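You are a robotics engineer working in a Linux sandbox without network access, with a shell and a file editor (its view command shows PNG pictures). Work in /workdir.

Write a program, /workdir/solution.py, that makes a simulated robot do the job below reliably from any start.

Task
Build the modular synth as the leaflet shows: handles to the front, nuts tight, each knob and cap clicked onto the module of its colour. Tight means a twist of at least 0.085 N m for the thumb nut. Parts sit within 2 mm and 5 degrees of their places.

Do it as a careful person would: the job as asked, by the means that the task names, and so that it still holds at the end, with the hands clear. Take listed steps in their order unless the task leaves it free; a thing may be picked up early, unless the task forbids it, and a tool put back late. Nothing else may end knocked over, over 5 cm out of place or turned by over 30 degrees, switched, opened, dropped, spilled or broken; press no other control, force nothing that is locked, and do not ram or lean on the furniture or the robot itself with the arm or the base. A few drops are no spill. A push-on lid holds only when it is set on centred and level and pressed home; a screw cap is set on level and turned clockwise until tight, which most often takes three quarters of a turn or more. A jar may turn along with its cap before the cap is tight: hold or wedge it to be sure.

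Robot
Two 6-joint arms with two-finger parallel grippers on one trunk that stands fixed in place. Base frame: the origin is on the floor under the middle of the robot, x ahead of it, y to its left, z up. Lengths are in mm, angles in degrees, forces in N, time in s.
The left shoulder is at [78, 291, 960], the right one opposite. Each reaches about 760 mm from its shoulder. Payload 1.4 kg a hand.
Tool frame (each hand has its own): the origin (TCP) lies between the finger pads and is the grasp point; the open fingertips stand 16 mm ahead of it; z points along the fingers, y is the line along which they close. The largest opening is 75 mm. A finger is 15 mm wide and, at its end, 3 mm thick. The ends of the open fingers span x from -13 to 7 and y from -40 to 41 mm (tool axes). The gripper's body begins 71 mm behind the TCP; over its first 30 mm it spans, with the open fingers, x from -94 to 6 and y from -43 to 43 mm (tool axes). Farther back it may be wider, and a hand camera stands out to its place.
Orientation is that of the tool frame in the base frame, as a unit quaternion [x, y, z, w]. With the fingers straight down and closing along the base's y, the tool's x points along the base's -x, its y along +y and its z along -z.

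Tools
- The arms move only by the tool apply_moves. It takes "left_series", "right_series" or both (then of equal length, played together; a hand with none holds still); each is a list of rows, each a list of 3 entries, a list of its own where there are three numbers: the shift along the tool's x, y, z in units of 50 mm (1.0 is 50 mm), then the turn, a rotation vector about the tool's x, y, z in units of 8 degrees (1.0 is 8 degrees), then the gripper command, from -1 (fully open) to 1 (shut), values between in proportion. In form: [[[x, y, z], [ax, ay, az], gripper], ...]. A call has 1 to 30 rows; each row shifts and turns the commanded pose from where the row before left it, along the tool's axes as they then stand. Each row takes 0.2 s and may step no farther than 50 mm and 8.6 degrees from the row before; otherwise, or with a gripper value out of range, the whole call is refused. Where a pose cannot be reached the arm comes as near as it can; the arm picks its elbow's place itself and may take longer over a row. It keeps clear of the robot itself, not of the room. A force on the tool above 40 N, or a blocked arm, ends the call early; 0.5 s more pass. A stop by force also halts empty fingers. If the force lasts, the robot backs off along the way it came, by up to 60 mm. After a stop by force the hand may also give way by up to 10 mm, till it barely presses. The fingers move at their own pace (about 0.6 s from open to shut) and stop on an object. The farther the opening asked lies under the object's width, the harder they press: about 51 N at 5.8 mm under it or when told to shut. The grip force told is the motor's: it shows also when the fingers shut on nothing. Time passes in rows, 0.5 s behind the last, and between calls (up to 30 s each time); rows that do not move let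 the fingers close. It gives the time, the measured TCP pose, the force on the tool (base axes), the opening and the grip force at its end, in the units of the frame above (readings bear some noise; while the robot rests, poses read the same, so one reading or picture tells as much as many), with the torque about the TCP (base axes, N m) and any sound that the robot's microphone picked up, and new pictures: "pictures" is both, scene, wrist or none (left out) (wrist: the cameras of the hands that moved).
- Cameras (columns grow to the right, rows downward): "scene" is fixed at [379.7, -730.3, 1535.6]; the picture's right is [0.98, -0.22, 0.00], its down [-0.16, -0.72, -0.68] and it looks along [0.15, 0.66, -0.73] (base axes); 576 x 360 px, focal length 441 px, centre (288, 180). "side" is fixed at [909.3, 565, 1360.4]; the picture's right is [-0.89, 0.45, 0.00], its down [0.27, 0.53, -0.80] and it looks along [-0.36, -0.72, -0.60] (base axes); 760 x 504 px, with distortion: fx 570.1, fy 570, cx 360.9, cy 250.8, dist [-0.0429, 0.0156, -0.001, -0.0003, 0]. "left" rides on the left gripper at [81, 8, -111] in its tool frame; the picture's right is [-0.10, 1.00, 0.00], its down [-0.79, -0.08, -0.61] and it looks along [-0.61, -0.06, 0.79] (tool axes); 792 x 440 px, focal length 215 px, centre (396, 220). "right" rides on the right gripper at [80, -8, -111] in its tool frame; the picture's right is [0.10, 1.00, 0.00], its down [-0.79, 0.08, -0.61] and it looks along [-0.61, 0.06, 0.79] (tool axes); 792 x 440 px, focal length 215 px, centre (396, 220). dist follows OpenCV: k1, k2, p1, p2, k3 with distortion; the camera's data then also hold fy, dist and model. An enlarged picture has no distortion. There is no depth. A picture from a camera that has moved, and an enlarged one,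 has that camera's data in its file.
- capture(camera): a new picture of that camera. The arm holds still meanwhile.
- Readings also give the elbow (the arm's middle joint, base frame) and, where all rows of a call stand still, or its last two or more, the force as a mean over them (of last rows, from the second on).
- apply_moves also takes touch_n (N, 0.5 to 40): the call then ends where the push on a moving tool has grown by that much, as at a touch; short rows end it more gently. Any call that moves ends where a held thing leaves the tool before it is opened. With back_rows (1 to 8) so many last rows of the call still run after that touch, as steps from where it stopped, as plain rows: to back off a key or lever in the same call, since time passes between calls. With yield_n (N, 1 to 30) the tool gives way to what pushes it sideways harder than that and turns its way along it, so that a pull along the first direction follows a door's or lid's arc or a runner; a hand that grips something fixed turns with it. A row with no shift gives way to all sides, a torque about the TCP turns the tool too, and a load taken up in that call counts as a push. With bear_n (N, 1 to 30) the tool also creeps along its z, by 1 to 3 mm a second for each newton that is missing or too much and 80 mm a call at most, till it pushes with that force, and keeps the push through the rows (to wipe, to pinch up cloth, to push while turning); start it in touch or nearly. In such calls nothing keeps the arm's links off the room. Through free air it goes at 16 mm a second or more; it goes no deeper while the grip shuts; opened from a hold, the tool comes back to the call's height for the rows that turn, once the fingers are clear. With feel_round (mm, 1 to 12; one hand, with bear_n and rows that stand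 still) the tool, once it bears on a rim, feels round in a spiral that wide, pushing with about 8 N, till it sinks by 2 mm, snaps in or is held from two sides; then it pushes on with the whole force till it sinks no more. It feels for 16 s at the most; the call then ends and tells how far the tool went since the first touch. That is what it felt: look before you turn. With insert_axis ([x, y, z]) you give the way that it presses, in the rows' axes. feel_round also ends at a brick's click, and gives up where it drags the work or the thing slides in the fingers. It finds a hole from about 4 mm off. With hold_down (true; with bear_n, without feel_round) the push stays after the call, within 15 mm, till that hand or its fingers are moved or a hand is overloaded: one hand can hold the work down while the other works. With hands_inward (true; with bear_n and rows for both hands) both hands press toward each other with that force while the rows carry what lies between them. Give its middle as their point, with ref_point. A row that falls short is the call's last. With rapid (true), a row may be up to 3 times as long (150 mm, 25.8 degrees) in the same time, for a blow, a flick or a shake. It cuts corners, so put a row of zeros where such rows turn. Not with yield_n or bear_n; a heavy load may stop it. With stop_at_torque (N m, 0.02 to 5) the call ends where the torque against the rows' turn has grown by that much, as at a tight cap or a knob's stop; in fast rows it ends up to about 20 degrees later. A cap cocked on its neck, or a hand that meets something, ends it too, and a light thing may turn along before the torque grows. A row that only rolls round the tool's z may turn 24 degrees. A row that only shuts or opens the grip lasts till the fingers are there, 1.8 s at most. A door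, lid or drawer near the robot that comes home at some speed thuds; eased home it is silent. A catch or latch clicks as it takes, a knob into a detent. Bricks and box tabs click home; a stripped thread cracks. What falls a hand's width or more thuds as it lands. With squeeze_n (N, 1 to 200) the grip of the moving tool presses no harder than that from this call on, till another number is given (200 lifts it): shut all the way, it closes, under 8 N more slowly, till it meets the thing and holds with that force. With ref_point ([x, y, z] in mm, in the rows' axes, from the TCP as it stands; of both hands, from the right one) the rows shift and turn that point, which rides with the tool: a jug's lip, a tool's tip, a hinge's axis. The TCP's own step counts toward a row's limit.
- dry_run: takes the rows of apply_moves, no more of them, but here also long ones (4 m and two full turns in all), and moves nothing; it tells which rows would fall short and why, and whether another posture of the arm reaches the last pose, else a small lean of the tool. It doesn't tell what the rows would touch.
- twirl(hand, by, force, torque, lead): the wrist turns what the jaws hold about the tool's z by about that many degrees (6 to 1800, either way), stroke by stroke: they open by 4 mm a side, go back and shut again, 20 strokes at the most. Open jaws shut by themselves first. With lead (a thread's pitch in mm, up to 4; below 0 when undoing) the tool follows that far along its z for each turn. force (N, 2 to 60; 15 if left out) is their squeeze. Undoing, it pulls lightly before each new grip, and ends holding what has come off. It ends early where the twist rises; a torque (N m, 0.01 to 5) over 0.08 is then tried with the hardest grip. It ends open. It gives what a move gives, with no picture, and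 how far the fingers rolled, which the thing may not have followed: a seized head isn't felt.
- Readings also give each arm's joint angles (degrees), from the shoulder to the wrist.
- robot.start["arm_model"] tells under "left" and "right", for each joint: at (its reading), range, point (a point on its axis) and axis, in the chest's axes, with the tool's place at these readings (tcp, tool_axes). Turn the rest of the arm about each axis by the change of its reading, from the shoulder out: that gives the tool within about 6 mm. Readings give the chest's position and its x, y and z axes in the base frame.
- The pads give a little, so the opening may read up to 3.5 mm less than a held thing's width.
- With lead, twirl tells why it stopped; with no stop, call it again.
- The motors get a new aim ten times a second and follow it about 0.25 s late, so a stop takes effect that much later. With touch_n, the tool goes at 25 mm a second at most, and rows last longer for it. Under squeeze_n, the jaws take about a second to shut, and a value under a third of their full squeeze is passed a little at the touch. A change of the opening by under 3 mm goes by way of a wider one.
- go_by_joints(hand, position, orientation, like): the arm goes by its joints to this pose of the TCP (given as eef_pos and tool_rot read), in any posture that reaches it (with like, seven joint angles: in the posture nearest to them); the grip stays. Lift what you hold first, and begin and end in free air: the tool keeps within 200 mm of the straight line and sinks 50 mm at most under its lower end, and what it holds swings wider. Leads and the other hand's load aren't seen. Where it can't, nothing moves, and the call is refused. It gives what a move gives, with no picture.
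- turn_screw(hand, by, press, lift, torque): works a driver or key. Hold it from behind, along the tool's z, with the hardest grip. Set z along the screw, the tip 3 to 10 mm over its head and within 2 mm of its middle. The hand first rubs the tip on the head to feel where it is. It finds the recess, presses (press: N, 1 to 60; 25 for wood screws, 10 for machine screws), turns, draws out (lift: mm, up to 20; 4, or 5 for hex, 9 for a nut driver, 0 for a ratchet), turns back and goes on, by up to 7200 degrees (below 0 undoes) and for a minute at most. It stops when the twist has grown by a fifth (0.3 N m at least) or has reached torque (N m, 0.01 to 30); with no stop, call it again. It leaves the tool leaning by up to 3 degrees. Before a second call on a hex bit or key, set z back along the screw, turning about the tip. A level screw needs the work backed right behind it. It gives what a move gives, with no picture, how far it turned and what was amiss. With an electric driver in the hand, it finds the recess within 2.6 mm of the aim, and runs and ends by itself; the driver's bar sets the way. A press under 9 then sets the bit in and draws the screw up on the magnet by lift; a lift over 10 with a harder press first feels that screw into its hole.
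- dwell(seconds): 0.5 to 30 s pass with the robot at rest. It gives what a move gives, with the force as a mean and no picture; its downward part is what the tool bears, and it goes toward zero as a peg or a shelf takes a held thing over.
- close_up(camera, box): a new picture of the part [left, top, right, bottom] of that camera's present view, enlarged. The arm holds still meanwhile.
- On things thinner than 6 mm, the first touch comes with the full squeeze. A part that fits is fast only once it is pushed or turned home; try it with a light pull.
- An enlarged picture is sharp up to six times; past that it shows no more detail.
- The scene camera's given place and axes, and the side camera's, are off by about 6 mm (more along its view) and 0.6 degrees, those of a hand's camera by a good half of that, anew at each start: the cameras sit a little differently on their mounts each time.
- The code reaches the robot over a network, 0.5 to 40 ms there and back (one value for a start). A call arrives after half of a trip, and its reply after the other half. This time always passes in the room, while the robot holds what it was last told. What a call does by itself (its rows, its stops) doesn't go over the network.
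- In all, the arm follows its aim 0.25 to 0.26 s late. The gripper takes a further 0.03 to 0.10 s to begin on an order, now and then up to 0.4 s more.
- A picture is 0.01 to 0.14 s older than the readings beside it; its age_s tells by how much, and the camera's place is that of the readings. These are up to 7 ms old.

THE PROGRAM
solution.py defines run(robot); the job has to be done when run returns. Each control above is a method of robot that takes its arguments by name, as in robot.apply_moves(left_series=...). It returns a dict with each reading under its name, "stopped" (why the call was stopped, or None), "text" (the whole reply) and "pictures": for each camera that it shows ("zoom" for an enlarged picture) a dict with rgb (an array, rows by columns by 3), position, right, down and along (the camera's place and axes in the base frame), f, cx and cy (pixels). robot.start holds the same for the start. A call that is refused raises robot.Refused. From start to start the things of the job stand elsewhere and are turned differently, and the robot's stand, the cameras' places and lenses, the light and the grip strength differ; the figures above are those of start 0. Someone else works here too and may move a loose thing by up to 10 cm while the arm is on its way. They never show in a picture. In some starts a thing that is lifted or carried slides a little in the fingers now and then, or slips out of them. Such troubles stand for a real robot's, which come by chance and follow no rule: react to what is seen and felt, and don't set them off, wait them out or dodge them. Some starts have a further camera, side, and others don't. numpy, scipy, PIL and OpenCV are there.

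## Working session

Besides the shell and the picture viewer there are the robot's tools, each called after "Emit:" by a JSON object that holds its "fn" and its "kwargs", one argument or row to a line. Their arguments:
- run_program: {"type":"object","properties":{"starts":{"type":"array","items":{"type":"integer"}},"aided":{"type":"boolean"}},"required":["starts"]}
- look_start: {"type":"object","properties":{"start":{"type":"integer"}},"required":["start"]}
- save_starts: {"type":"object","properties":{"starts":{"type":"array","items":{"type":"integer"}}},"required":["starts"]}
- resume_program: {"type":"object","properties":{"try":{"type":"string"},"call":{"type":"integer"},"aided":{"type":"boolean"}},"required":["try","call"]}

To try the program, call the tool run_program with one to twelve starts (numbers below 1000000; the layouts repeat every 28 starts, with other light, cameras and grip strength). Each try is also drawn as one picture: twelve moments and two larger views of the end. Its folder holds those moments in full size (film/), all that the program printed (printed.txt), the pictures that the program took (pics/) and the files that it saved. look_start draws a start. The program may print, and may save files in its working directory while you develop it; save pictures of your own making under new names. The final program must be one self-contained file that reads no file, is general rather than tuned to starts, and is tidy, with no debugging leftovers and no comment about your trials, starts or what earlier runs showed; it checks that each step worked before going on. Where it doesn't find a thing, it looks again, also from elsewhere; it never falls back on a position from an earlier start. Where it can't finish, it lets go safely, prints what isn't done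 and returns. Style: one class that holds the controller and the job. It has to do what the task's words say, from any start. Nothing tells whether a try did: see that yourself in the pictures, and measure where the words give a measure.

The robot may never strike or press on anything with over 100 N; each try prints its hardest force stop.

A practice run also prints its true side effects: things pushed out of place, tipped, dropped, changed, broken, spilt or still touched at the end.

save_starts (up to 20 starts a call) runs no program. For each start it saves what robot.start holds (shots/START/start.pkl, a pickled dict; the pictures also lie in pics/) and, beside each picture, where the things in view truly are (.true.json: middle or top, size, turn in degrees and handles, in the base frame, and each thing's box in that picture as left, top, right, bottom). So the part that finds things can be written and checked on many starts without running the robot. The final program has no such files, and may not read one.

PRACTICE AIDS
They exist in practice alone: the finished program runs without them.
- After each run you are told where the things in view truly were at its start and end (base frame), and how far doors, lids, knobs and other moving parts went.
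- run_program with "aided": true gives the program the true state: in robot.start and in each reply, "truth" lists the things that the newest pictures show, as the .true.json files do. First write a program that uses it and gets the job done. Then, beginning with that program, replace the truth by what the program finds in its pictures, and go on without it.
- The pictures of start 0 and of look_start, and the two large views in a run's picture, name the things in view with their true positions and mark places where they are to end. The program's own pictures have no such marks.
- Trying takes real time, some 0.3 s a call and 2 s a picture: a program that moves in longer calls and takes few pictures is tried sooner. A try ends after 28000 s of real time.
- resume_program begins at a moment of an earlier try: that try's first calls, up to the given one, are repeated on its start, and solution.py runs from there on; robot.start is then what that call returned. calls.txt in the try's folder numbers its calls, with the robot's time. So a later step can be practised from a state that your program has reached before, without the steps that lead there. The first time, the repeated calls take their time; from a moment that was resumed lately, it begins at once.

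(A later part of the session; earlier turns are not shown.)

Emit:
{"fn": "run_program", "kwargs": {
  "starts": [11,1,4,6,12,31],
  "aided": true
}}

```text
start 11: the program ran to its end; ended at 17 s after 86 calls; force stops 0; side effects: none; picture: runs/018_start11/film.png
truly, at the start (base frame, mm): synth case middle [486.0, 12.0, 770.0], turned 173.0 degrees; power board middle [318.0, 28.0, 747.0], turned -88.0 degrees; oscillator module middle [576.0, 341.0, 763.0], turned -97.0 degrees; filter module middle [541.0, -243.0, 763.0], turned -104.0 degrees; envelope module middle [622.0, 228.0, 763.0], turned -72.0 degrees; mixer module middle [484.0, -126.0, 763.0], turned -85.0 degrees; thumb nut middle [425.0, -235.0, 747.0], turned 170.0 degrees; thumb nut middle [428.0, 171.0, 747.0], turned 148.0 degrees; thumb nut middle [298.0, 188.0, 747.0], turned 73.0 degrees; thumb nut middle [505.0, 187.0, 747.0], turned 122.0 degrees; knob middle [332.0, -108.0, 748.0], turned -43.0 degrees; knob middle [381.0, -219.0, 748.0], turned -95.0 degrees; knob middle [341.0, -166.0, 748.0], turned -60.0 degrees; knob middle [355.0, 260.0, 748.0], turned -69.0 degrees; knob middle [447.0, 258.0, 748.0], turned -91.0 degrees; knob middle [388.0, -149.0, 748.0], turned -71.0 degrees
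truly, at the end (base frame, mm): synth case middle [486.0, 12.0, 770.0], turned 173.0 degrees; power board middle [318.0, 28.0, 747.0], turned -88.0 degrees; oscillator module middle [576.0, 341.0, 763.0], turned -97.0 degrees; filter module middle [541.0, -243.0, 763.0], turned -104.0 degrees; envelope module middle [622.0, 228.0, 763.0], turned -72.0 degrees; mixer module middle [484.0, -126.0, 763.0], turned -85.0 degrees; thumb nut middle [425.0, -235.0, 747.0], turned 170.0 degrees; thumb nut middle [428.0, 171.0, 747.0], turned 148.0 degrees; thumb nut middle [298.0, 188.0, 747.0], turned 73.0 degrees; thumb nut middle [505.0, 187.0, 747.0], turned 122.0 degrees; knob middle [332.0, -108.0, 748.0], turned -43.0 degrees; knob middle [381.0, -219.0, 748.0], turned -95.0 degrees; knob middle [341.0, -166.0, 748.0], turned -60.0 degrees; knob middle [355.0, 260.0, 748.0], turned -69.0 degrees; knob middle [447.0, 258.0, 748.0], turned -91.0 degrees; knob middle [388.0, -149.0, 748.0], turned -71.0 degrees

start 1: the program ran to its end; ended at 16 s after 50 calls; force stops 0; side effects: none; picture: runs/018_start1/film.png
truly, at the start (base frame, mm): synth case middle [662.0, 105.0, 770.0], turned -83.0 degrees; power board middle [515.0, 68.0, 747.0], turned -95.0 degrees; oscillator module middle [670.0, 381.0, 763.0], turned -117.0 degrees; filter module middle [675.0, -194.0, 763.0], turned -76.0 degrees; envelope module middle [696.0, 281.0, 763.0], turned -88.0 degrees; mixer module middle [674.0, -87.0, 763.0], turned -92.0 degrees; thumb nut middle [426.0, -16.0, 747.0], turned 89.0 degrees; thumb nut middle [589.0, 301.0, 747.0], turned 80.0 degrees; thumb nut middle [489.0, 205.0, 747.0], turned 59.0 degrees; thumb nut middle [467.0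, 244.0, 747.0], turned -158.0 degrees; knob middle [493.0, -79.0, 748.0], turned -94.0 degrees; knob middle [456.0, -81.0, 748.0], turned -70.0 degrees; knob middle [559.0, -185.0, 748.0], turned -73.0 degrees; knob middle [543.0, 373.0, 748.0], turned -72.0 degrees; knob middle [571.0, 261.0, 748.0], turned -83.0 degrees; knob middle [533.0, -100.0, 748.0], turned -67.0 degrees
truly, at the end (base frame, mm): synth case middle [662.0, 105.0, 770.0], turned -83.0 degrees; power board middle [515.0, 68.0, 747.0], turned -95.0 degrees; oscillator module middle [670.0, 381.0, 763.0], turned -117.0 degrees; filter module middle [675.0, -194.0, 763.0], turned -76.0 degrees; envelope module middle [696.0, 281.0, 763.0], turned -88.0 degrees; mixer module middle [674.0, -87.0, 763.0], turned -92.0 degrees; thumb nut middle [426.0, -16.0, 747.0], turned 89.0 degrees; thumb nut middle [589.0, 301.0, 747.0], turned 80.0 degrees; thumb nut middle [489.0, 205.0, 747.0], turned 59.0 degrees; thumb nut middle [467.0, 244.0, 747.0], turned -158.0 degrees; knob middle [493.0, -79.0, 748.0], turned -94.0 degrees; knob middle [456.0, -81.0, 748.0], turned -70.0 degrees; knob middle [559.0, -185.0, 748.0], turned -73.0 degrees; knob middle [543.0, 373.0, 748.0], turned -72.0 degrees; knob middle [571.0, 261.0, 748.0], turned -83.0 degrees; knob middle [533.0, -100.0, 748.0], turned -67.0 degrees

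start 4: the program ran to its end; ended at 17 s after 50 calls; force stops 0; side effects: none; picture: runs/018_start4/film.png
truly, at the start (base frame, mm): synth case middle [607.0, -88.0, 770.0], turned -92.0 degrees; power board middle [412.0, -42.0, 747.0], turned 125.0 degrees; oscillator module middle [612.0, 191.0, 763.0], turned -86.0 degrees; filter module middle [541.0, -357.0, 763.0], turned -98.0 degrees; envelope module middle [587.0, 104.0, 763.0], turned -86.0 degrees; mixer module middle [536.0, -247.0, 763.0], turned -89.0 degrees; thumb nut middle [359.0, -205.0, 747.0], turned 114.0 degrees; thumb nut middle [400.0, 239.0, 747.0], turned 56.0 degrees; thumb nut middle [422.0, 195.0, 747.0], turned 96.0 degrees; thumb nut middle [415.0, 122.0, 747.0], turned 89.0 degrees; knob middle [498.0, -177.0, 748.0], turned -120.0 degrees; knob middle [332.0, -278.0, 748.0], turned -95.0 degrees; knob middle [421.0, -172.0, 748.0], turned -84.0 degrees; knob middle [455.0, 241.0, 748.0], turned -114.0 degrees; knob middle [451.0, 125.0, 748.0], turned -129.0 degrees; knob middle [433.0, -269.0, 748.0], turned -78.0 degrees
truly, at the end (base frame, mm): synth case middle [607.0, -88.0, 770.0], turned -92.0 degrees; power board middle [412.0, -42.0, 747.0], turned 125.0 degrees; oscillator module middle [612.0, 191.0, 763.0], turned -86.0 degrees; filter module middle [541.0, -357.0, 763.0], turned -98.0 degrees; envelope module middle [587.0, 104.0, 763.0], turned -86.0 degrees; mixer module middle [536.0, -247.0, 763.0], turned -89.0 degrees; thumb nut middle [359.0, -205.0, 747.0], turned 114.0 degrees; thumb nut middle [400.0, 239.0, 747.0], turned 56.0 degrees; thumb nut middle [422.0, 195.0, 747.0], turned 96.0 degrees; thumb nut middle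 [415.0, 122.0, 747.0], turned 89.0 degrees; knob middle [498.0, -177.0, 748.0], turned -120.0 degrees; knob middle [332.0, -278.0, 748.0], turned -95.0 degrees; knob middle [421.0, -172.0, 748.0], turned -84.0 degrees; knob middle [455.0, 241.0, 748.0], turned -114.0 degrees; knob middle [451.0, 125.0, 748.0], turned -129.0 degrees; knob middle [433.0, -269.0, 748.0], turned -78.0 degrees

start 6: the program ran to its end; ended at 17 s after 50 calls; force stops 0; side effects: none; picture: runs/018_start6/film.png
truly, at the start (base frame, mm): synth case middle [639.0, 48.0, 770.0], turned -97.0 degrees; power board middle [447.0, 12.0, 747.0], turned -128.0 degrees; oscillator module middle [719.0, 318.0, 763.0], turned -60.0 degrees; filter module middle [615.0, -243.0, 763.0], turned -80.0 degrees; envelope module middle [604.0, 219.0, 763.0], turned -89.0 degrees; mixer module middle [602.0, -156.0, 763.0], turned -92.0 degrees; thumb nut middle [407.0, -117.0, 747.0], turned 102.0 degrees; thumb nut middle [416.0, 340.0, 747.0], turned -89.0 degrees; thumb nut middle [455.0, 189.0, 747.0], turned 128.0 degrees; thumb nut middle [544.0, 304.0, 747.0], turned 122.0 degrees; knob middle [481.0, -178.0, 748.0], turned -65.0 degrees; knob middle [484.0, -266.0, 748.0], turned -74.0 degrees; knob middle [415.0, -190.0, 748.0], turned -65.0 degrees; knob middle [399.0, 230.0, 748.0], turned -123.0 degrees; knob middle [494.0, 152.0, 748.0], turned -58.0 degrees; knob middle [476.0, -125.0, 748.0], turned 104.0 degrees
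truly, at the end (base frame, mm): synth case middle [639.0, 48.0, 770.0], turned -97.0 degrees; power board middle [447.0, 12.0, 747.0], turned -128.0 degrees; oscillator module middle [719.0, 318.0, 763.0], turned -60.0 degrees; filter module middle [615.0, -243.0, 763.0], turned -80.0 degrees; envelope module middle [604.0, 219.0, 763.0], turned -89.0 degrees; mixer module middle [602.0, -156.0, 763.0], turned -92.0 degrees; thumb nut middle [407.0, -117.0, 747.0], turned 102.0 degrees; thumb nut middle [416.0, 340.0, 747.0], turned -89.0 degrees; thumb nut middle [455.0, 189.0, 747.0], turned 128.0 degrees; thumb nut middle [544.0, 304.0, 747.0], turned 122.0 degrees; knob middle [481.0, -178.0, 748.0], turned -65.0 degrees; knob middle [484.0, -266.0, 748.0], turned -74.0 degrees; knob middle [415.0, -190.0, 748.0], turned -65.0 degrees; knob middle [399.0, 230.0, 748.0], turned -123.0 degrees; knob middle [494.0, 152.0, 748.0], turned -58.0 degrees; knob middle [476.0, -125.0, 748.0], turned 104.0 degrees

start 12: the program ran to its end; ended at 17 s after 50 calls; force stops 0; side effects: none; picture: runs/018_start12/film.png
truly, at the start (base frame, mm): synth case middle [583.0, -125.0, 770.0], turned -87.0 degrees; power board middle [420.0, -76.0, 747.0], turned 89.0 degrees; oscillator module middle [618.0, 191.0, 763.0], turned -113.0 degrees; filter module middle [608.0, -396.0, 763.0], turned -88.0 degrees; envelope module middle [618.0, 64.0, 763.0], turned -117.0 degrees; mixer module middle [592.0, -323.0, 763.0], turned -92.0 degrees; thumb nut middle [479.0, -192.0, 747.0], turned 72.0 degrees; thumb nut middle [394.0, 59.0, 747.0], turned 73.0 degrees; thumb nut middle [520.0, 103.0, 747.0], turned 80.0 degrees; thumb nut middle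 [508.0, 33.0, 747.0], turned 100.0 degrees; knob middle [478.0, -319.0, 748.0], turned -91.0 degrees; knob middle [450.0, -414.0, 748.0], turned -120.0 degrees; knob middle [482.0, -369.0, 748.0], turned -85.0 degrees; knob middle [476.0, 169.0, 748.0], turned -60.0 degrees; knob middle [473.0, 43.0, 748.0], turned 14.0 degrees; knob middle [434.0, -276.0, 748.0], turned -101.0 degrees
truly, at the end (base frame, mm): synth case middle [583.0, -125.0, 770.0], turned -87.0 degrees; power board middle [420.0, -76.0, 747.0], turned 89.0 degrees; oscillator module middle [618.0, 191.0, 763.0], turned -113.0 degrees; filter module middle [608.0, -396.0, 763.0], turned -88.0 degrees; envelope module middle [618.0, 64.0, 763.0], turned -117.0 degrees; mixer module middle [592.0, -323.0, 763.0], turned -92.0 degrees; thumb nut middle [479.0, -192.0, 747.0], turned 72.0 degrees; thumb nut middle [394.0, 59.0, 747.0], turned 73.0 degrees; thumb nut middle [520.0, 103.0, 747.0], turned 80.0 degrees; thumb nut middle [508.0, 33.0, 747.0], turned 100.0 degrees; knob middle [478.0, -319.0, 748.0], turned -91.0 degrees; knob middle [450.0, -414.0, 748.0], turned -120.0 degrees; knob middle [482.0, -369.0, 748.0], turned -85.0 degrees; knob middle [476.0, 169.0, 748.0], turned -60.0 degrees; knob middle [473.0, 43.0, 748.0], turned 14.0 degrees; knob middle [434.0, -276.0, 748.0], turned -101.0 degrees

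start 31: the program ran to its end; ended at 16 s after 50 calls; force stops 0; side effects: none; picture: runs/018_start31/film.png
truly, at the start (base frame, mm): synth case middle [571.0, 35.0, 770.0], turned -103.0 degrees; power board middle [431.0, 9.0, 747.0], turned -85.0 degrees; oscillator module middle [544.0, 304.0, 763.0], turned -89.0 degrees; filter module middle [585.0, -243.0, 763.0], turned -74.0 degrees; envelope module middle [592.0, 222.0, 763.0], turned -87.0 degrees; mixer module middle [614.0, -152.0, 763.0], turned -87.0 degrees; thumb nut middle [377.0, -30.0, 747.0], turned 80.0 degrees; thumb nut middle [357.0, 286.0, 747.0], turned -55.0 degrees; thumb nut middle [491.0, 240.0, 747.0], turned -104.0 degrees; thumb nut middle [363.0, 136.0, 747.0], turned 107.0 degrees; knob middle [459.0, -180.0, 748.0], turned -99.0 degrees; knob middle [448.0, -275.0, 748.0], turned 156.0 degrees; knob middle [329.0, -199.0, 748.0], turned -96.0 degrees; knob middle [335.0, 203.0, 748.0], turned -106.0 degrees; knob middle [475.0, 203.0, 748.0], turned -103.0 degrees; knob middle [474.0, -128.0, 748.0], turned -69.0 degrees
truly, at the end (base frame, mm): synth case middle [571.0, 35.0, 770.0], turned -103.0 degrees; power board middle [431.0, 9.0, 747.0], turned -85.0 degrees; oscillator module middle [544.0, 304.0, 763.0], turned -89.0 degrees; filter module middle [585.0, -243.0, 763.0], turned -74.0 degrees; envelope module middle [592.0, 222.0, 763.0], turned -87.0 degrees; mixer module middle [614.0, -152.0, 763.0], turned -87.0 degrees; thumb nut middle [377.0, -30.0, 747.0], turned 80.0 degrees; thumb nut middle [357.0, 286.0, 747.0], turned -55.0 degrees; thumb nut middle [491.0, 240.0, 747.0], turned -104.0 degrees; thumb nut middle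 [363.0, 136.0, 747.0], turned 107.0 degrees; knob middle [459.0, -180.0, 748.0], turned -99.0 degrees; knob middle [448.0, -275.0, 748.0], turned 156.0 degrees; knob middle [329.0, -199.0, 748.0], turned -96.0 degrees; knob middle [335.0, 203.0, 748.0], turned -106.0 degrees; knob middle [475.0, 203.0, 748.0], turned -103.0 degrees; knob middle [474.0, -128.0, 748.0], turned -69.0 degrees
```

```bash
cd /workdir; grep -v "#" runs/018_start11/o.txt | cut -c1-170; grep -h "#" runs/018*/o.txt | awk '{printf "%s/%s ",$6,$10}'
```

```text
2 KEYS {"right joints allow a turn about the tool's z of": [100.0, -150.0], "left joints allow a turn about the tool's z of": [150.0, -100.0]}
3 KEYS {'right_mean force': [-2.69, -1.45, -1.04], 'left_mean force': [1.2, 0.7, -0.72]}
16 400 300 12 47.0 every row is in reach
16 350 300 12 33.0 every row is in reach
16 320 300 12 26.0 every row is in reach
16 290 300 12 19.0 every row is in reach
16 260 300 12 12.0 left hand would fall short: row 1 (row 1: the arm would meet the robot's body; short by 26.0 mm and 3.0 degrees; no clear posture reaches the last pos
16 230 300 12 5.0 left hand would fall short: row 1 (row 1: the arm would meet the robot's body; short by 34.0 mm and 4.0 degrees; no clear posture reaches the last pos
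16 400 300 25 32.0 every row is in reach
16 350 300 25 19.0 every row is in reach
16 320 300 25 12.0 every row is in reach
16 290 300 25 5.0 left hand would fall short: row 1 (row 1: the arm would meet the robot's body; short by 31.0 mm and 3.0 degrees; no clear posture reaches the last pos
16 260 300 25 -1.0 left hand would fall short: row 1 (row 1: the arm would meet the robot's body; short by 54.0 mm and 6.0 degrees; no clear posture reaches the last pos
16 230 300 25 -8.0 left hand would fall short: row 1 (row 1: the arm would meet the robot's body; short by 65.0 mm and 6.0 degrees; no clear posture reaches the last pos
16 400 300 40 17.0 every row is in reach
16 350 300 40 5.0 every row is in reach
16 320 300 40 -2.0 every row is in reach
16 290 300 40 -9.0 left hand would fall short: row 1 (row 1: the arm would meet the robot's body; short by 52.0 mm and 7.0 degrees; no clear posture reaches the last pos
16 260 300 40 -16.0 left hand would fall short: row 1 (row 1: the arm would meet the robot's body; short by 81.0 mm and 10.0 degrees; no clear posture reaches the last po
16 230 300 40 -22.0 left hand would fall short: row 1 (row 1: the arm would meet the robot's body; short by 93.0 mm and 11.0 degrees; no clear posture reaches the last po
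16 400 100 12 56.0 every row is in reach
16 350 100 12 50.0 every row is in reach
16 320 100 12 44.0 every row is in reach
16 290 100 12 38.0 every row is in reach
16 260 100 12 32.0 left hand would fall short: row 1 (row 1: the arm would meet the robot's body; short by 32.0 mm and 3.0 degrees; no clear posture reaches the last pos
16 230 100 12 27.0 left hand would fall short: row 1 (row 1: the arm would meet the robot's body; short by 46.0 mm and 4.0 degrees; no clear posture reaches the last pos
16 400 100 25 49.0 every row is in reach
16 350 100 25 38.0 every row is in reach
16 320 100 25 32.0 every row is in reach
16 290 100 25 27.0 left hand would fall short: row 1 (row 1: the arm would meet the robot's body; short by 37.0 mm and 3.0 degrees; no clear posture reaches the last pos
16 260 100 25 23.0 left hand would fall short: row 1 (row 1: the arm would meet the robot's body; short by 76.0 mm and 6.0 degrees; no clear posture reaches the last pos
16 230 100 25 19.0 left hand would fall short: row 1 (row 1: the arm would meet the robot's body; short by 88.0 mm and 7.0 degrees; no clear posture reaches the last pos
16 400 100 40 35.0 every row is in reach
16 350 100 40 26.0 every row is in reach
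16 320 100 40 21.0 every row is in reach
16 290 100 40 17.0 left hand would fall short: row 1 (row 1: the arm would meet the robot's body; short by 67.0 mm and 6.0 degrees; no clear posture reaches the last pos
16 260 100 40 14.0 left hand would fall short: row 1 (row 1: the arm would meet the robot's body; short by 113.0 mm and 10.0 degrees; no clear posture reaches the last p
16 230 100 40 12.0 left hand would fall short: row 1 (row 1: the arm would meet the robot's body; short by 126.0 mm and 10.0 degrees; no clear posture reaches the last p
0.78/1.8 0.85/1.7 0.70/2.1 0.91/1.1 0.59/1.8 0.81/2.8 0.95/1.6 0.90/1.5 0.86/2.3 0.85/2.2 0.83/1.1 0.84/2.5 0.96/1.6 0.85/1.4 0.89/1.4 0.77/2.0 0.85/1.8 0.61/2.1 0.92/1.5 0.82/2.6 0.79/3.5 0.86/2.9 0.78/1.4 0.74/0.7 0.91/2.7 0.80/2.0 0.90/1.1 0.77/1.4 0.83/2.2 0.64/1.4 0.72/1.3 0.86/1.7 0.71/1.3 0.91/1.6 0.73/0.8 0.74/3.1 
```

```bash
cd /workdir && ls && wc -l src/* && cat mk.sh && cat src/a_head.py src/b_shapes.py src/c_models.py
```

```text
dev.py
lv.py
mk.sh
mont.py
pics
runs
shots
solution.py
src
start0
tmp
   65 src/a_head.py
   89 src/b_shapes.py
   45 src/base0.py
   52 src/c_models.py
  161 src/d_vision.py
   58 src/debug.py
   56 src/e_arm.py
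   10 src/f_misc.py
  266 src/g_core.py
   26 src/x_aid.py
   52 src/x_man.py
  880 total
#!/bin/bash
# mk.sh [experiment files]: dev build
cd /workdir; cat src/[a-w]_*.py src/debug.py "$@" > solution.py; python -c "import ast;ast.parse(open('solution.py').read())"
"""Builds the modular synth: power board, four modules, thumb nuts, knobs and slider caps.

The arms' readings are too rough for the fits, so each grasp and each fit is steered by the
hand camera, which measures the part and its place by matching their outlines to a model.
Lengths are in mm and angles in degrees; a pose is a 4 x 4 matrix.
"""
from collections import namedtuple
from itertools import product
from types import SimpleNamespace as Record

import cv2
import numpy as np
from numpy.linalg import inv, norm
from scipy.spatial import ConvexHull
from scipy.spatial.transform import Rotation

# ---------------------------------------------------------------- poses

UP = np.array([0.0, 0.0, 1.0])


def rot(vector):
    return Rotation.from_rotvec(vector, degrees=True).as_matrix()


def turn_of(pose):
    return Rotation.from_matrix(pose[..., :3, :3]).as_rotvec(degrees=True)


def frame(place=(0, 0, 0), axes=np.eye(3)):
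    pose = np.eye(4)
    pose[:3, :3], pose[:3, 3] = axes, place
    return pose


def level(x=0.0, y=0.0, z=0.0, yaw=0.0):
    return frame((x, y, z), rot((0, 0, yaw)))


def yaw_of(pose):
    return np.degrees(np.arctan2(pose[1, 0] - pose[0, 1], pose[0, 0] + pose[1, 1]))


def tilt_of(pose):
    return np.degrees(np.arccos(np.clip(pose[2, 2], -1, 1)))


def wrap(angle, period=360):
    return (angle + period / 2) % period - period / 2


def carry(pose, points):
    return np.asarray(points, float) @ pose[:3, :3].T + pose[:3, 3]


def nudged(pose, step):
    """The pose shifted by step[:3] and turned about its own origin by step[3:], in outer axes."""
    return frame(pose[:3, 3] + step[:3], rot(step[3:]) @ pose[:3, :3])


def gap(goal, pose):
    """The step that nudges pose to goal."""
    return np.r_[goal[:3, 3] - pose[:3, 3], turn_of(goal[:3, :3] @ pose[:3, :3].T)]


# ---------------------------------------------------------------- shapes

# A thing is a list of convex solids. The paint says how a solid's outline shows in a picture;
# a solid without paint only hides what is behind it, and a hole is cut out of its paint.
Solid = namedtuple("Solid", "corners paint hole", defaults=(None, False))


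def prism(outline, z0, z1, paint=None, hole=False):
    return Solid(np.array([(x, y, z) for x, y in outline for z in (z0, z1)], float), paint, hole)


def box(x0, x1, y0, y1, z0, z1, paint=None):
    return prism(list(product((x0, x1), (y0, y1))), z0, z1, paint)


def ring(x, y, radius, sides=32):
    angles = np.arange(sides) * 2 * np.pi / sides
    return np.c_[x + radius * np.cos(angles), y + radius * np.sin(angles)]


def drum(x, y, radius, z0, z1, paint=None, hole=False):
    return prism(ring(x, y, radius, 32 if radius > 4 else 16), z0, z1, paint, hole)


def lathed(x, y, profile, paint=None, sides=32):
    return Solid(np.vstack([np.c_[ring(x, y, r, sides), np.full(sides, z)] for r, z in profile]), paint)


def rounded_box(x0, x1, y0, y1, z0, z1, radius, paint=None):
    ends = np.sort([[x0, x1], [y0, y1], [z0, z1]])
    core = np.array(list(product(*(ends + [radius, -radius]))))
    ways = np.array([way for way in product((-1, 0, 1), repeat=3) if any(way)])
    return Solid((core[:, None] + radius * ways / norm(ways, axis=1)[:, None]).reshape(-1, 3), paint)


def moved(solids, pose):
    return [solid._replace(corners=carry(pose, solid.corners)) for solid in solids]


def shape_of(solids, spacing=1.2):
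    """Points along all edges of the solids, each with its edge's way and its two faces' normals."""
    rows, bodies = [], []
    for index, solid in enumerate(solids):
        hull = ConvexHull(solid.corners)
        if not solid.hole and hull.volume > 0.1 * hull.area:
            middle = solid.corners.mean(0)
            bodies.append((np.unique(hull.equations.round(5), axis=0), middle,
                           norm(solid.corners - middle, axis=1).max()))
        if solid.paint is None:
            continue
        normals = hull.equations[:, :3] * ([-1, -1, 1] if solid.hole else 1)
        for face, corner in product(range(len(normals)), range(3)):
            other = hull.neighbors[face, corner]
            if other > face and normals[face] @ normals[other] < 0.9999:
                a, b = solid.corners[np.delete(hull.simplices[face], corner)]
                count = max(1, round(norm(b - a) / spacing))
                rows += [np.r_[a + (b - a) * (k + 0.5) / count, (b - a) / count,
                               normals[face], normals[other], index] for k in range(count)]
    rows = np.reshape(rows, (-1, 13))
    for index, solid in enumerate(solids):
        planes = ConvexHull(solid.corners).equations
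        alike = [k for k, other in enumerate(solids) if other.paint == solid.paint and k != index and not other.hole]
        seams = np.isin(rows[:, 12], alike) & ((rows[:, :3] @ planes[:, :3].T + planes[:, 3]).max(1) < 0.005)
        rows = rows[~seams]
    owner = rows[:, 12].astype(int)
    return Record(size=max(norm(solid.corners[:, :2], axis=1).max() for solid in solids), solids=solids, bodies=bodies, points=rows[:, :3], steps=rows[:, 3:6],
                  faces=rows[:, 6:12].reshape(-1, 2, 3), owner=owner, holes=np.array([solid.hole for solid in solids])[owner],
                  paints=np.array([str(solid.paint) for solid in solids])[owner])


def hidden(shape, eye, points, margin=0.0):
    """Which points a shape hides from the eye, all in the shape's frame."""
    rays = eye - points
    lengths = norm(rays, axis=1)
    rays = rays / lengths[:, None]
    result = np.zeros(len(points), bool)
    for planes, middle, radius in shape.bodies:
        offsets = middle - points
        aside = (offsets ** 2).sum(1) - (offsets * rays).sum(1) ** 2
        near = np.flatnonzero(~result & (aside < (radius + abs(margin)) ** 2))
        if len(near):
            heights = points[near] @ planes[:, :3].T + planes[:, 3] - margin
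            slopes = rays[near] @ planes[:, :3].T + 1e-12
            enter = np.where(slopes < 0, -heights / slopes, 0.0).max(1)
            leave = np.where(slopes > 0, -heights / slopes, np.inf).min(1)
            result[near] = np.minimum(leave, lengths[near]) > np.maximum(enter, 0) + 0.05
    return result


# ---------------------------------------------------------------- the kit
RAIL_TOP=52
SLOT_Y = dict(red=76.5, blue=25.5, yellow=-25.5, white=-76.5)
def case_solids():
    solids = [box(-70, 70, -102.7, 102.7, 6.98, 7, "blue"), box(-70, 70, -104, 104, 4, 6.3), box(-71.7, -71.68, -104, 104, 0.7, 51.8, "any")]
    for s in (-1, 1):
        top = RAIL_TOP + (9.4 if s > 0 else 6.15)
        solids += [box(s * 54.93, s * 67.9, -102.6, 102.6, RAIL_TOP, RAIL_TOP + 0.02, "light"),
                   box(s * 55.4, s * 68, -103, 103, 44, 51.6), box(s * 68, s * 71.3, -103, 103, 4, 51.3),
                   rounded_box(-74.1, 74.1, s * 102.8, s * 114.6, 0.1, 54.65, 2, "any"),
                   drum(0, s * 80.2, 4.92, 10.8, 10.82, "any"), drum(0, s * 80.2, 2, 11, 17.4)]
        solids += [lathed(s * 61.25, y, [(1.8, RAIL_TOP + 0.2), (1.8, top - 1), (1, top)], "any" if s < 0 else None, 16)
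                   for y in SLOT_Y.values()]
    return solids
def board_solids():
    solids = [box(-20, 20, -90, 90, 0.6, 1.6, "green"), box(-14, 14, -11, 11, 1.6, 13.6)]
    for s in (-1, 1):
        solids += [drum(0, s * 80, 2.8, 1.58, 1.6, "green", hole=True)]
        solids += [box(-4.4, 4.4, s * y, s * (y + 23.7), 2, 8.9, "dark") for y in (18.15, 46.1)]
    solids += [box(-13.9,13.9,y-0.9,y+0.9,14.4,14.42,"light") for y in (-10,-5,0,5,10)]
    return solids
PANEL_TOP, PANEL = 26.6, 1.6
SHAFTS, LEVERS = ((26, 0), (-12, 0)), ((24, 11), (-8, -11))
def module_solids(colour):
    solids = [box(-66.25, 66.25, -24.9, 24.9, -1.2, 0, colour), box(-51, 51, -22, 22, -PANEL_TOP, -2),
              rounded_box(-53, -41, -7, 7, 0, 20, 1.2, "any")]
    for s in (-1, 1):
        solids += [drum(s * 61.25, 0, 2.7, -1.2, 0, colour, hole=True), drum(-36, s * 16, 4, 0, 1.9),
                   drum(-36, s * 16, 4, 2, 2.02, "any"), drum(-36, s * 16, 1.75, 2.05, 2.07, "dark")]
    if colour == "white":
        for x, y in LEVERS:
            solids += [box(-19.9, 35.9, y - 1, y + 1, 0.2, 0.22, "dark"), rounded_box(x - 5, x + 5, y - 3, y + 3, 0, 2, 0.4, "dark"),
                       box(x - 2.35, x + 2.35, y - 0.75, y + 0.75, 2.1, 10.8, "any")]
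    else:
        solids += [lathed(x, y, [(3, 2.1), (3, 12.1), (2.1, 13.1)], "any") for x, y in SHAFTS]
    return moved(solids, level(z=PANEL_TOP))
def knob_solids(colour):
    return [lathed(0, 0, [(9.58, 0), (9.55, 15), (9.3, 15.6), (8.6, 15.95)], colour), drum(0, 0, 6.5, 16.03, 16.05, "any")]
def nut_solids():
    return [drum(0, 0, 7.53, 3, 13.9, "any"), drum(0, 0, 7.53, 13.98, 14, "white"), drum(0, 0, 2.3, 14.03, 14.05, "dark"), drum(0, 0, 4.5, 0, 3)]
def cap_solids():
    return [rounded_box(-9.9, 9.9, -6.45, 6.45, 0, 13.7, 1.25, "any"), box(-0.67, 0.67, -5.4, 5.4, 13.76, 13.78, "dark")]
FINGER = np.array([[6.9, 0, 13.7], [7.2, 2.75, 14.3], [-1, 1.8, 16], [-3.3, 0, 13.7],
                   [9.3, 0.25, -6.7], [7.5, 7.65, -13.7], [-14.6, 3.1, -8.2], [-11.9, 0, 5.1],
                   [5.5, 1.3, -45.1], [7.5, 20.65, -44.8], [-40, 6, -45], [-43.6, 0, -41.8]])
def finger_solids(side):
    root = np.vstack([FINGER[8:], [(x, y, -72) for x in (-80, 6) for y in (2, 30)]])
    return [Solid(corners * [1, side, 1], paint) for corners, paint in ((FINGER[:8], "dark"), (FINGER[4:], "dark"), (root, None))]
PALM = [box(-94, 7, -45, 45, -105, -70), box(-82, -6, -38, 38, -270, -105)]
CAMERA_HOUSING = box(66, 98, -22, 22, -135, -100)
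```

```bash
cd /workdir && cat src/d_vision.py src/e_arm.py src/f_misc.py
```

```text
# ---------------------------------------------------------------- outlines in pictures

def pixels(view, points):
    """Where points of the camera's frame show, as column and row of the picture's array."""
    return points[..., :2] / np.maximum(points[..., 2:], 1.0) * view.f + view.centre


def sample(image, places):
    places = places.astype(np.float32)
    return cv2.remap(image, places[..., 0], places[..., 1], cv2.INTER_LINEAR, borderMode=cv2.BORDER_REPLICATE)


def likeness(rgb, paint):
    """A measure that is higher on the paint than on what is usually next to it."""
    r, g, b = np.moveaxis(np.log(rgb + 12.0), -1, 0)
    if paint == "red":
        return 1.3 * r - 1.8 * g + 0.5 * b
    if paint == "blue":
        return b - r
    if paint == "yellow":
        return 1.3 * g - b
    if paint == "green":
        return g - r
    if paint == "white":
        return b
    return (r + g + b) / (-3 if paint == "dark" else 3)


def outline(view, shape, pose, blockers=(), border=3):
    """The visible points of a shape's outline at a pose in the camera's frame, with inward normals."""
    eye = inv(pose)[:3, 3]
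    facing = np.einsum("nij,nj->ni", shape.faces, eye - shape.points)
    index = np.flatnonzero(facing[:, 0] * facing[:, 1] < 0)
    points = carry(pose, shape.points[index])
    places = pixels(view, points)
    size = np.array(view.rgb.shape[1::-1])
    index = index[(points[:, 2] > 20) & (places > border).all(1) & (places < size - 1 - border).all(1)]
    lifted = shape.points[index] + 1.25 * UP * shape.holes[index, None]
    index = index[~hidden(shape, eye, lifted, -0.05)]
    for other, other_pose, margin in (*view.blockers, *blockers):
        back = inv(other_pose)
        index = index[~hidden(other, back[:3, 3], carry(back @ pose, shape.points[index]), margin)]
    points = shape.points[index]
    places = pixels(view, carry(pose, points))
    ways = (pixels(view, carry(pose, points + 0.01 * shape.steps[index])) - places) / 0.01
    lengths = norm(ways, axis=1) + 1e-9
    normals = ways[:, ::-1] * [1, -1] / lengths[:, None]
    inward = pixels(view, carry(pose, points - 0.01 * shape.faces[index].sum(1))) - places
    normals *= np.where((normals * inward).sum(1) < 0, -1, 1)[:, None]
    return Record(points=points, places=places, normals=normals, weights=np.minimum(lengths / 4, 1.5),
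                  paints=shape.paints[index], owner=shape.owner[index])


def edge_strengths(image, line, reach):
    """For each outline point, how much each offset along its normal looks like its edge."""
    offsets = np.arange(-reach - 2, reach + 3)
    places = line.places[:, None] + offsets[:, None] * line.normals[:, None]
    along = (line.normals[:, ::-1] * [1, -1])[:, None]
    colours = sum(sample(image, places + k * along) for k in (-1.2, 0, 1.2)) / 3
    steps = norm(colours[:, 3:-1] - colours[:, 1:-3], axis=2)
    strength = steps / (steps + 6 + 0.12 * colours[:, 2:-2].mean(2))
    for paint in set(line.paints) - {"any"}:
        chosen = line.paints == paint
        measure = likeness(colours[chosen], paint)
        full = 0.25 if paint in ("red", "blue", "yellow", "green") else 0.08
        strength[chosen] *= np.clip((measure[:, 4:] - measure[:, :-4]) / full, 0, 1)
    return steps, strength


def edge_candidates(image, line, reach):
    """The offsets, to a fraction of a pixel, and the scores of the edges near each outline point."""
    steps, strength = edge_strengths(image, line, reach + 1)
    before, here, after = steps[:, :-2], steps[:, 1:-1], steps[:, 2:]
    fraction = np.clip((after - before) / (2 * np.maximum(2 * here - before - after, 1e-6)), -0.5, 0.5)
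    scores = np.where((here >= before) & (here > after), strength[:, 1:-1], 0.0)
    return np.arange(-reach, reach + 1) + fraction, np.where(scores > 0.25, scores, 0.0)


def misses(view, line, pose):
    """How far the pose has taken each outline point along its normal, and that by each nudge."""
    arms = line.points @ pose[:3, :3].T
    points = arms + pose[:3, 3]
    depth = points[:, 2:]
    push = view.f / depth * np.c_[line.normals, -(line.normals * points[:, :2] / depth).sum(1)]
    gone = ((pixels(view, points) - line.places) * line.normals).sum(1)
    return gone, np.c_[push, np.radians(np.cross(arms, push))]


def refine(views, shape, pose, guess, trust, blockers=(), widths=(8, 4, 2, 1)):
    """Pulls a pose onto the edges in views from one camera place; trust weighs the gap from guess."""
    fit = Record(pose=pose, share=0.0, seen=0.0, spread=np.full(6, np.inf), trust=trust, marks=[])
    for width in widths:
        lines = [(view, outline(view, shape, fit.pose, blockers)) for view in views]
        found = [(view, line, *edge_candidates(view.smooth, line, int(2.5 * width) + 1))
                 for view, line in lines if len(line.points)]
        if not found:
            return fit
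        for sigma in width * np.array([1.0, 0.8, 0.65]):
            fit.trust, pull, fit.marks = trust.copy(), trust @ gap(guess, fit.pose), []
            for view, line, offsets, scores in found:
                gone, slopes = misses(view, line, fit.pose)
                apart = offsets - gone[:, None]
                votes = scores ** 2 * np.exp(-0.5 * (apart / (1.5 * sigma)) ** 2)
                best = np.arange(len(gone)), votes.argmax(1)
                weights = votes[best] * line.weights / (2 * max(sigma, 1.0))
                fit.trust += slopes.T @ (slopes * weights[:, None])
                pull += slopes.T @ (weights * apart[best])
                fit.marks.append((view, line, offsets[best], (scores[best] > 0) & (abs(apart[best]) < 1.3)))
            fit.pose = nudged(fit.pose, np.linalg.solve(fit.trust, pull))
    fit.seen = sum(line.weights[hit].sum() for _, line, _, hit in fit.marks)
    fit.share = fit.seen / (3 + sum(line.weights.sum() for _, line, _, _ in fit.marks))
    fit.spread = np.sqrt(np.diag(inv(fit.trust)))
    return fit


def likely_shifts(view, shape, pose, reach, blockers=(), count=3):
    """The best slides of the outline over a shrunken picture, up to reach mm, as (score, pose, pixel size)."""
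    line = outline(view, shape, pose, blockers)
    if len(line.points) < 8:
        return []
    middle = carry(pose, line.points).mean(0)
    span = reach * view.f / middle[2]
    shrink = float(np.clip(min(span / 12, np.ptp(line.places, axis=0).max() / 24), 1, 4))
    small = cv2.GaussianBlur(cv2.resize(view.smooth, None, fx=1 / shrink, fy=1 / shrink,
                                        interpolation=cv2.INTER_AREA), (0, 0), 0.8)
    steps = np.arange(-int(span / shrink) - 1, int(span / shrink) + 2)
    shifts = np.stack(np.meshgrid(steps, steps), -1).reshape(-1, 2)
    total = np.cumsum(line.weights)
    chosen = np.unique(np.searchsorted(total, np.linspace(0, total[-1], 160, endpoint=False)))
    scores = np.zeros(len(shifts))
    for paint in set(line.paints[chosen]):
        index = chosen[line.paints[chosen] == paint]
        measure = likeness(small, paint)
        places = ((line.places[index] + 0.5) / shrink - 0.5)[:, None] + shifts
        rise = sample(measure, places + line.normals[index, None]) - sample(measure, places - line.normals[index, None])
        rise = abs(rise) if paint == "any" else np.maximum(rise, 0)
        scores += (rise / (rise + 0.15)).sum(0) / len(chosen)
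    grid = scores.reshape(len(steps), -1)
    peaks = np.flatnonzero((grid >= cv2.dilate(grid, np.ones((5, 5)))).ravel())
    return [(scores[k], nudged(pose, np.r_[shifts[k] * shrink * middle[2] / view.f, 0, 0, 0, 0]), shrink)
            for k in peaks[np.argsort(-scores[peaks])[:count]]]


def trust_of(axes, shifts, turns):
    """The weight of a guess that may be off by so much along and about the given axes."""
    trust = np.zeros((6, 6))
    trust[:3, :3] = axes / np.square(shifts) @ axes.T
    trust[3:, 3:] = axes / np.square(turns) @ axes.T
    return trust


def locate(views, shape, guess, trust, reach, yaws=(0,), blockers=(), tries=3):
    """The best fit of a shape within reach mm of a guess; the first view is the widest."""
    starts = [start for yaw in yaws for start in likely_shifts(views[0], shape, guess @ level(yaw=yaw), reach, blockers)]
    starts = sorted(starts, key=lambda start: -start[0])[:tries]
    fits = [refine(views[:1], shape, pose, guess, trust, blockers, (3 * size + 2, 1.5 * size + 1, 2, 1.3))
            for score, pose, size in starts if score > 0.7 * starts[0][0]]
    best = max(fits, key=lambda fit: fit.share * np.sqrt(fit.seen)).pose if fits else guess
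    return refine(views, shape, best, guess, trust, blockers, (3, 1.5, 1))


# ---------------------------------------------------------------- the arm

SIDE = dict(left=1, right=-1)
ARM_FOOT = np.array([60.0, 300.0, 0.0])
SHOULDER, UPPER_ARM, FOREARM, FOREARM_KINK, WRIST_LINK = 20.0, 264.0, 252.24, 13.76, 74.0
WRIST = np.array([-44.0, 0.0, -166.3])
FINGERS_DOWN = rot((0, 180, 0))
LOWEST_JOINTS = np.array([-140, -80, 24, -80, -75, -112])
HIGHEST_JOINTS = np.array([140, 112, 165, 83, 75, 112])


def tool_at(place, heading=0.0, lean=0.0):
    """A tool pose with the fingers down, leaning so that they point out along the heading."""
    return frame(place, rot((0, 0, heading)) @ rot((0, 180 - lean, 0)))


def joints_of(poses):
    """Swing, shoulder, elbow, pitch, yaw and roll for tool poses; the elbow is straight if out of reach."""
    wrist = poses[..., :3, 3] + poses[..., :3, :3] @ WRIST
    swing = np.arctan2(wrist[..., 1], wrist[..., 0])
    rest = Rotation.from_rotvec(-swing[..., None] * UP).as_matrix() @ poses[..., :3, :3] @ FINGERS_DOWN
    pitch = np.arctan2(rest[..., 0, 2], rest[..., 2, 2])
    yaw = -np.arcsin(np.clip(rest[..., 1, 2], -1, 1))
    roll = np.arctan2(rest[..., 1, 0], rest[..., 1, 1])
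    out = np.hypot(wrist[..., 0], wrist[..., 1]) - SHOULDER + WRIST_LINK * np.sin(pitch)
    up = wrist[..., 2] + WRIST_LINK * np.cos(pitch)
    bend = np.arccos(np.clip((out ** 2 + up ** 2 - UPPER_ARM ** 2 - FOREARM ** 2) / (2 * UPPER_ARM * FOREARM), -1, 1))
    shoulder = np.arctan2(out, up) - np.arctan2(FOREARM * np.sin(bend), UPPER_ARM + FOREARM * np.cos(bend))
    elbow = bend + np.radians(FOREARM_KINK)
    return np.degrees(np.stack([swing, shoulder, elbow, np.pi + pitch - shoulder - elbow, yaw, roll], -1))


def links_of(joints):
    """A point and the axis of each joint, and the tool's pose."""
    steps = (((0, 0, 0), 2), ((SHOULDER, 0, 0), 1), ((0, 0, UPPER_ARM), 1), ((0, 0, FOREARM), 1),
             ((0, 0, -WRIST_LINK), 0), ((0, 0, 0), 2))
    pose, points, axes = np.eye(4), [], []
    for (offset, axis), angle in zip(steps, joints + np.array([0, 0, -FOREARM_KINK, FOREARM_KINK - 180, 0, 0])):
        pose = pose @ frame(offset, rot(angle * np.eye(3)[axis]))
        points.append(pose[:3, 3])
        axes.append(pose[:3, axis])
    return np.array(points), np.array(axes), pose @ frame(axes=FINGERS_DOWN) @ frame(-WRIST)


def jacobian(joints):
    """The nudge of the tool by one degree of each joint, as columns."""
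    points, axes, tool = links_of(joints)
    return np.vstack([np.radians(np.cross(axes, tool[:3, 3] - points)).T, axes.T])


def slack(poses):
    """By how many degrees the tightest joint is inside its range; below zero is out of reach."""
    joints = joints_of(poses)
    return np.minimum(joints - LOWEST_JOINTS, HIGHEST_JOINTS - joints).min(-1)


WOBBLE = np.array([0.9, 0.9, 0.9, 0.22, 0.22, 0.22])
FINGER_SHAPES = {side: shape_of(finger_solids(side)) for side in (1, -1)}
PALM_SHAPE = shape_of(PALM)
class Node(Record):
    __eq__, __hash__ = object.__eq__, object.__hash__
def view_of(picture):
    return Record(rgb=picture["rgb"], smooth=cv2.GaussianBlur(picture["rgb"].astype(np.float32), (0, 0), 0.7),
                  f=picture["f"], centre=np.array([picture["cx"], picture["cy"]]) - 0.5, blockers=[])
```

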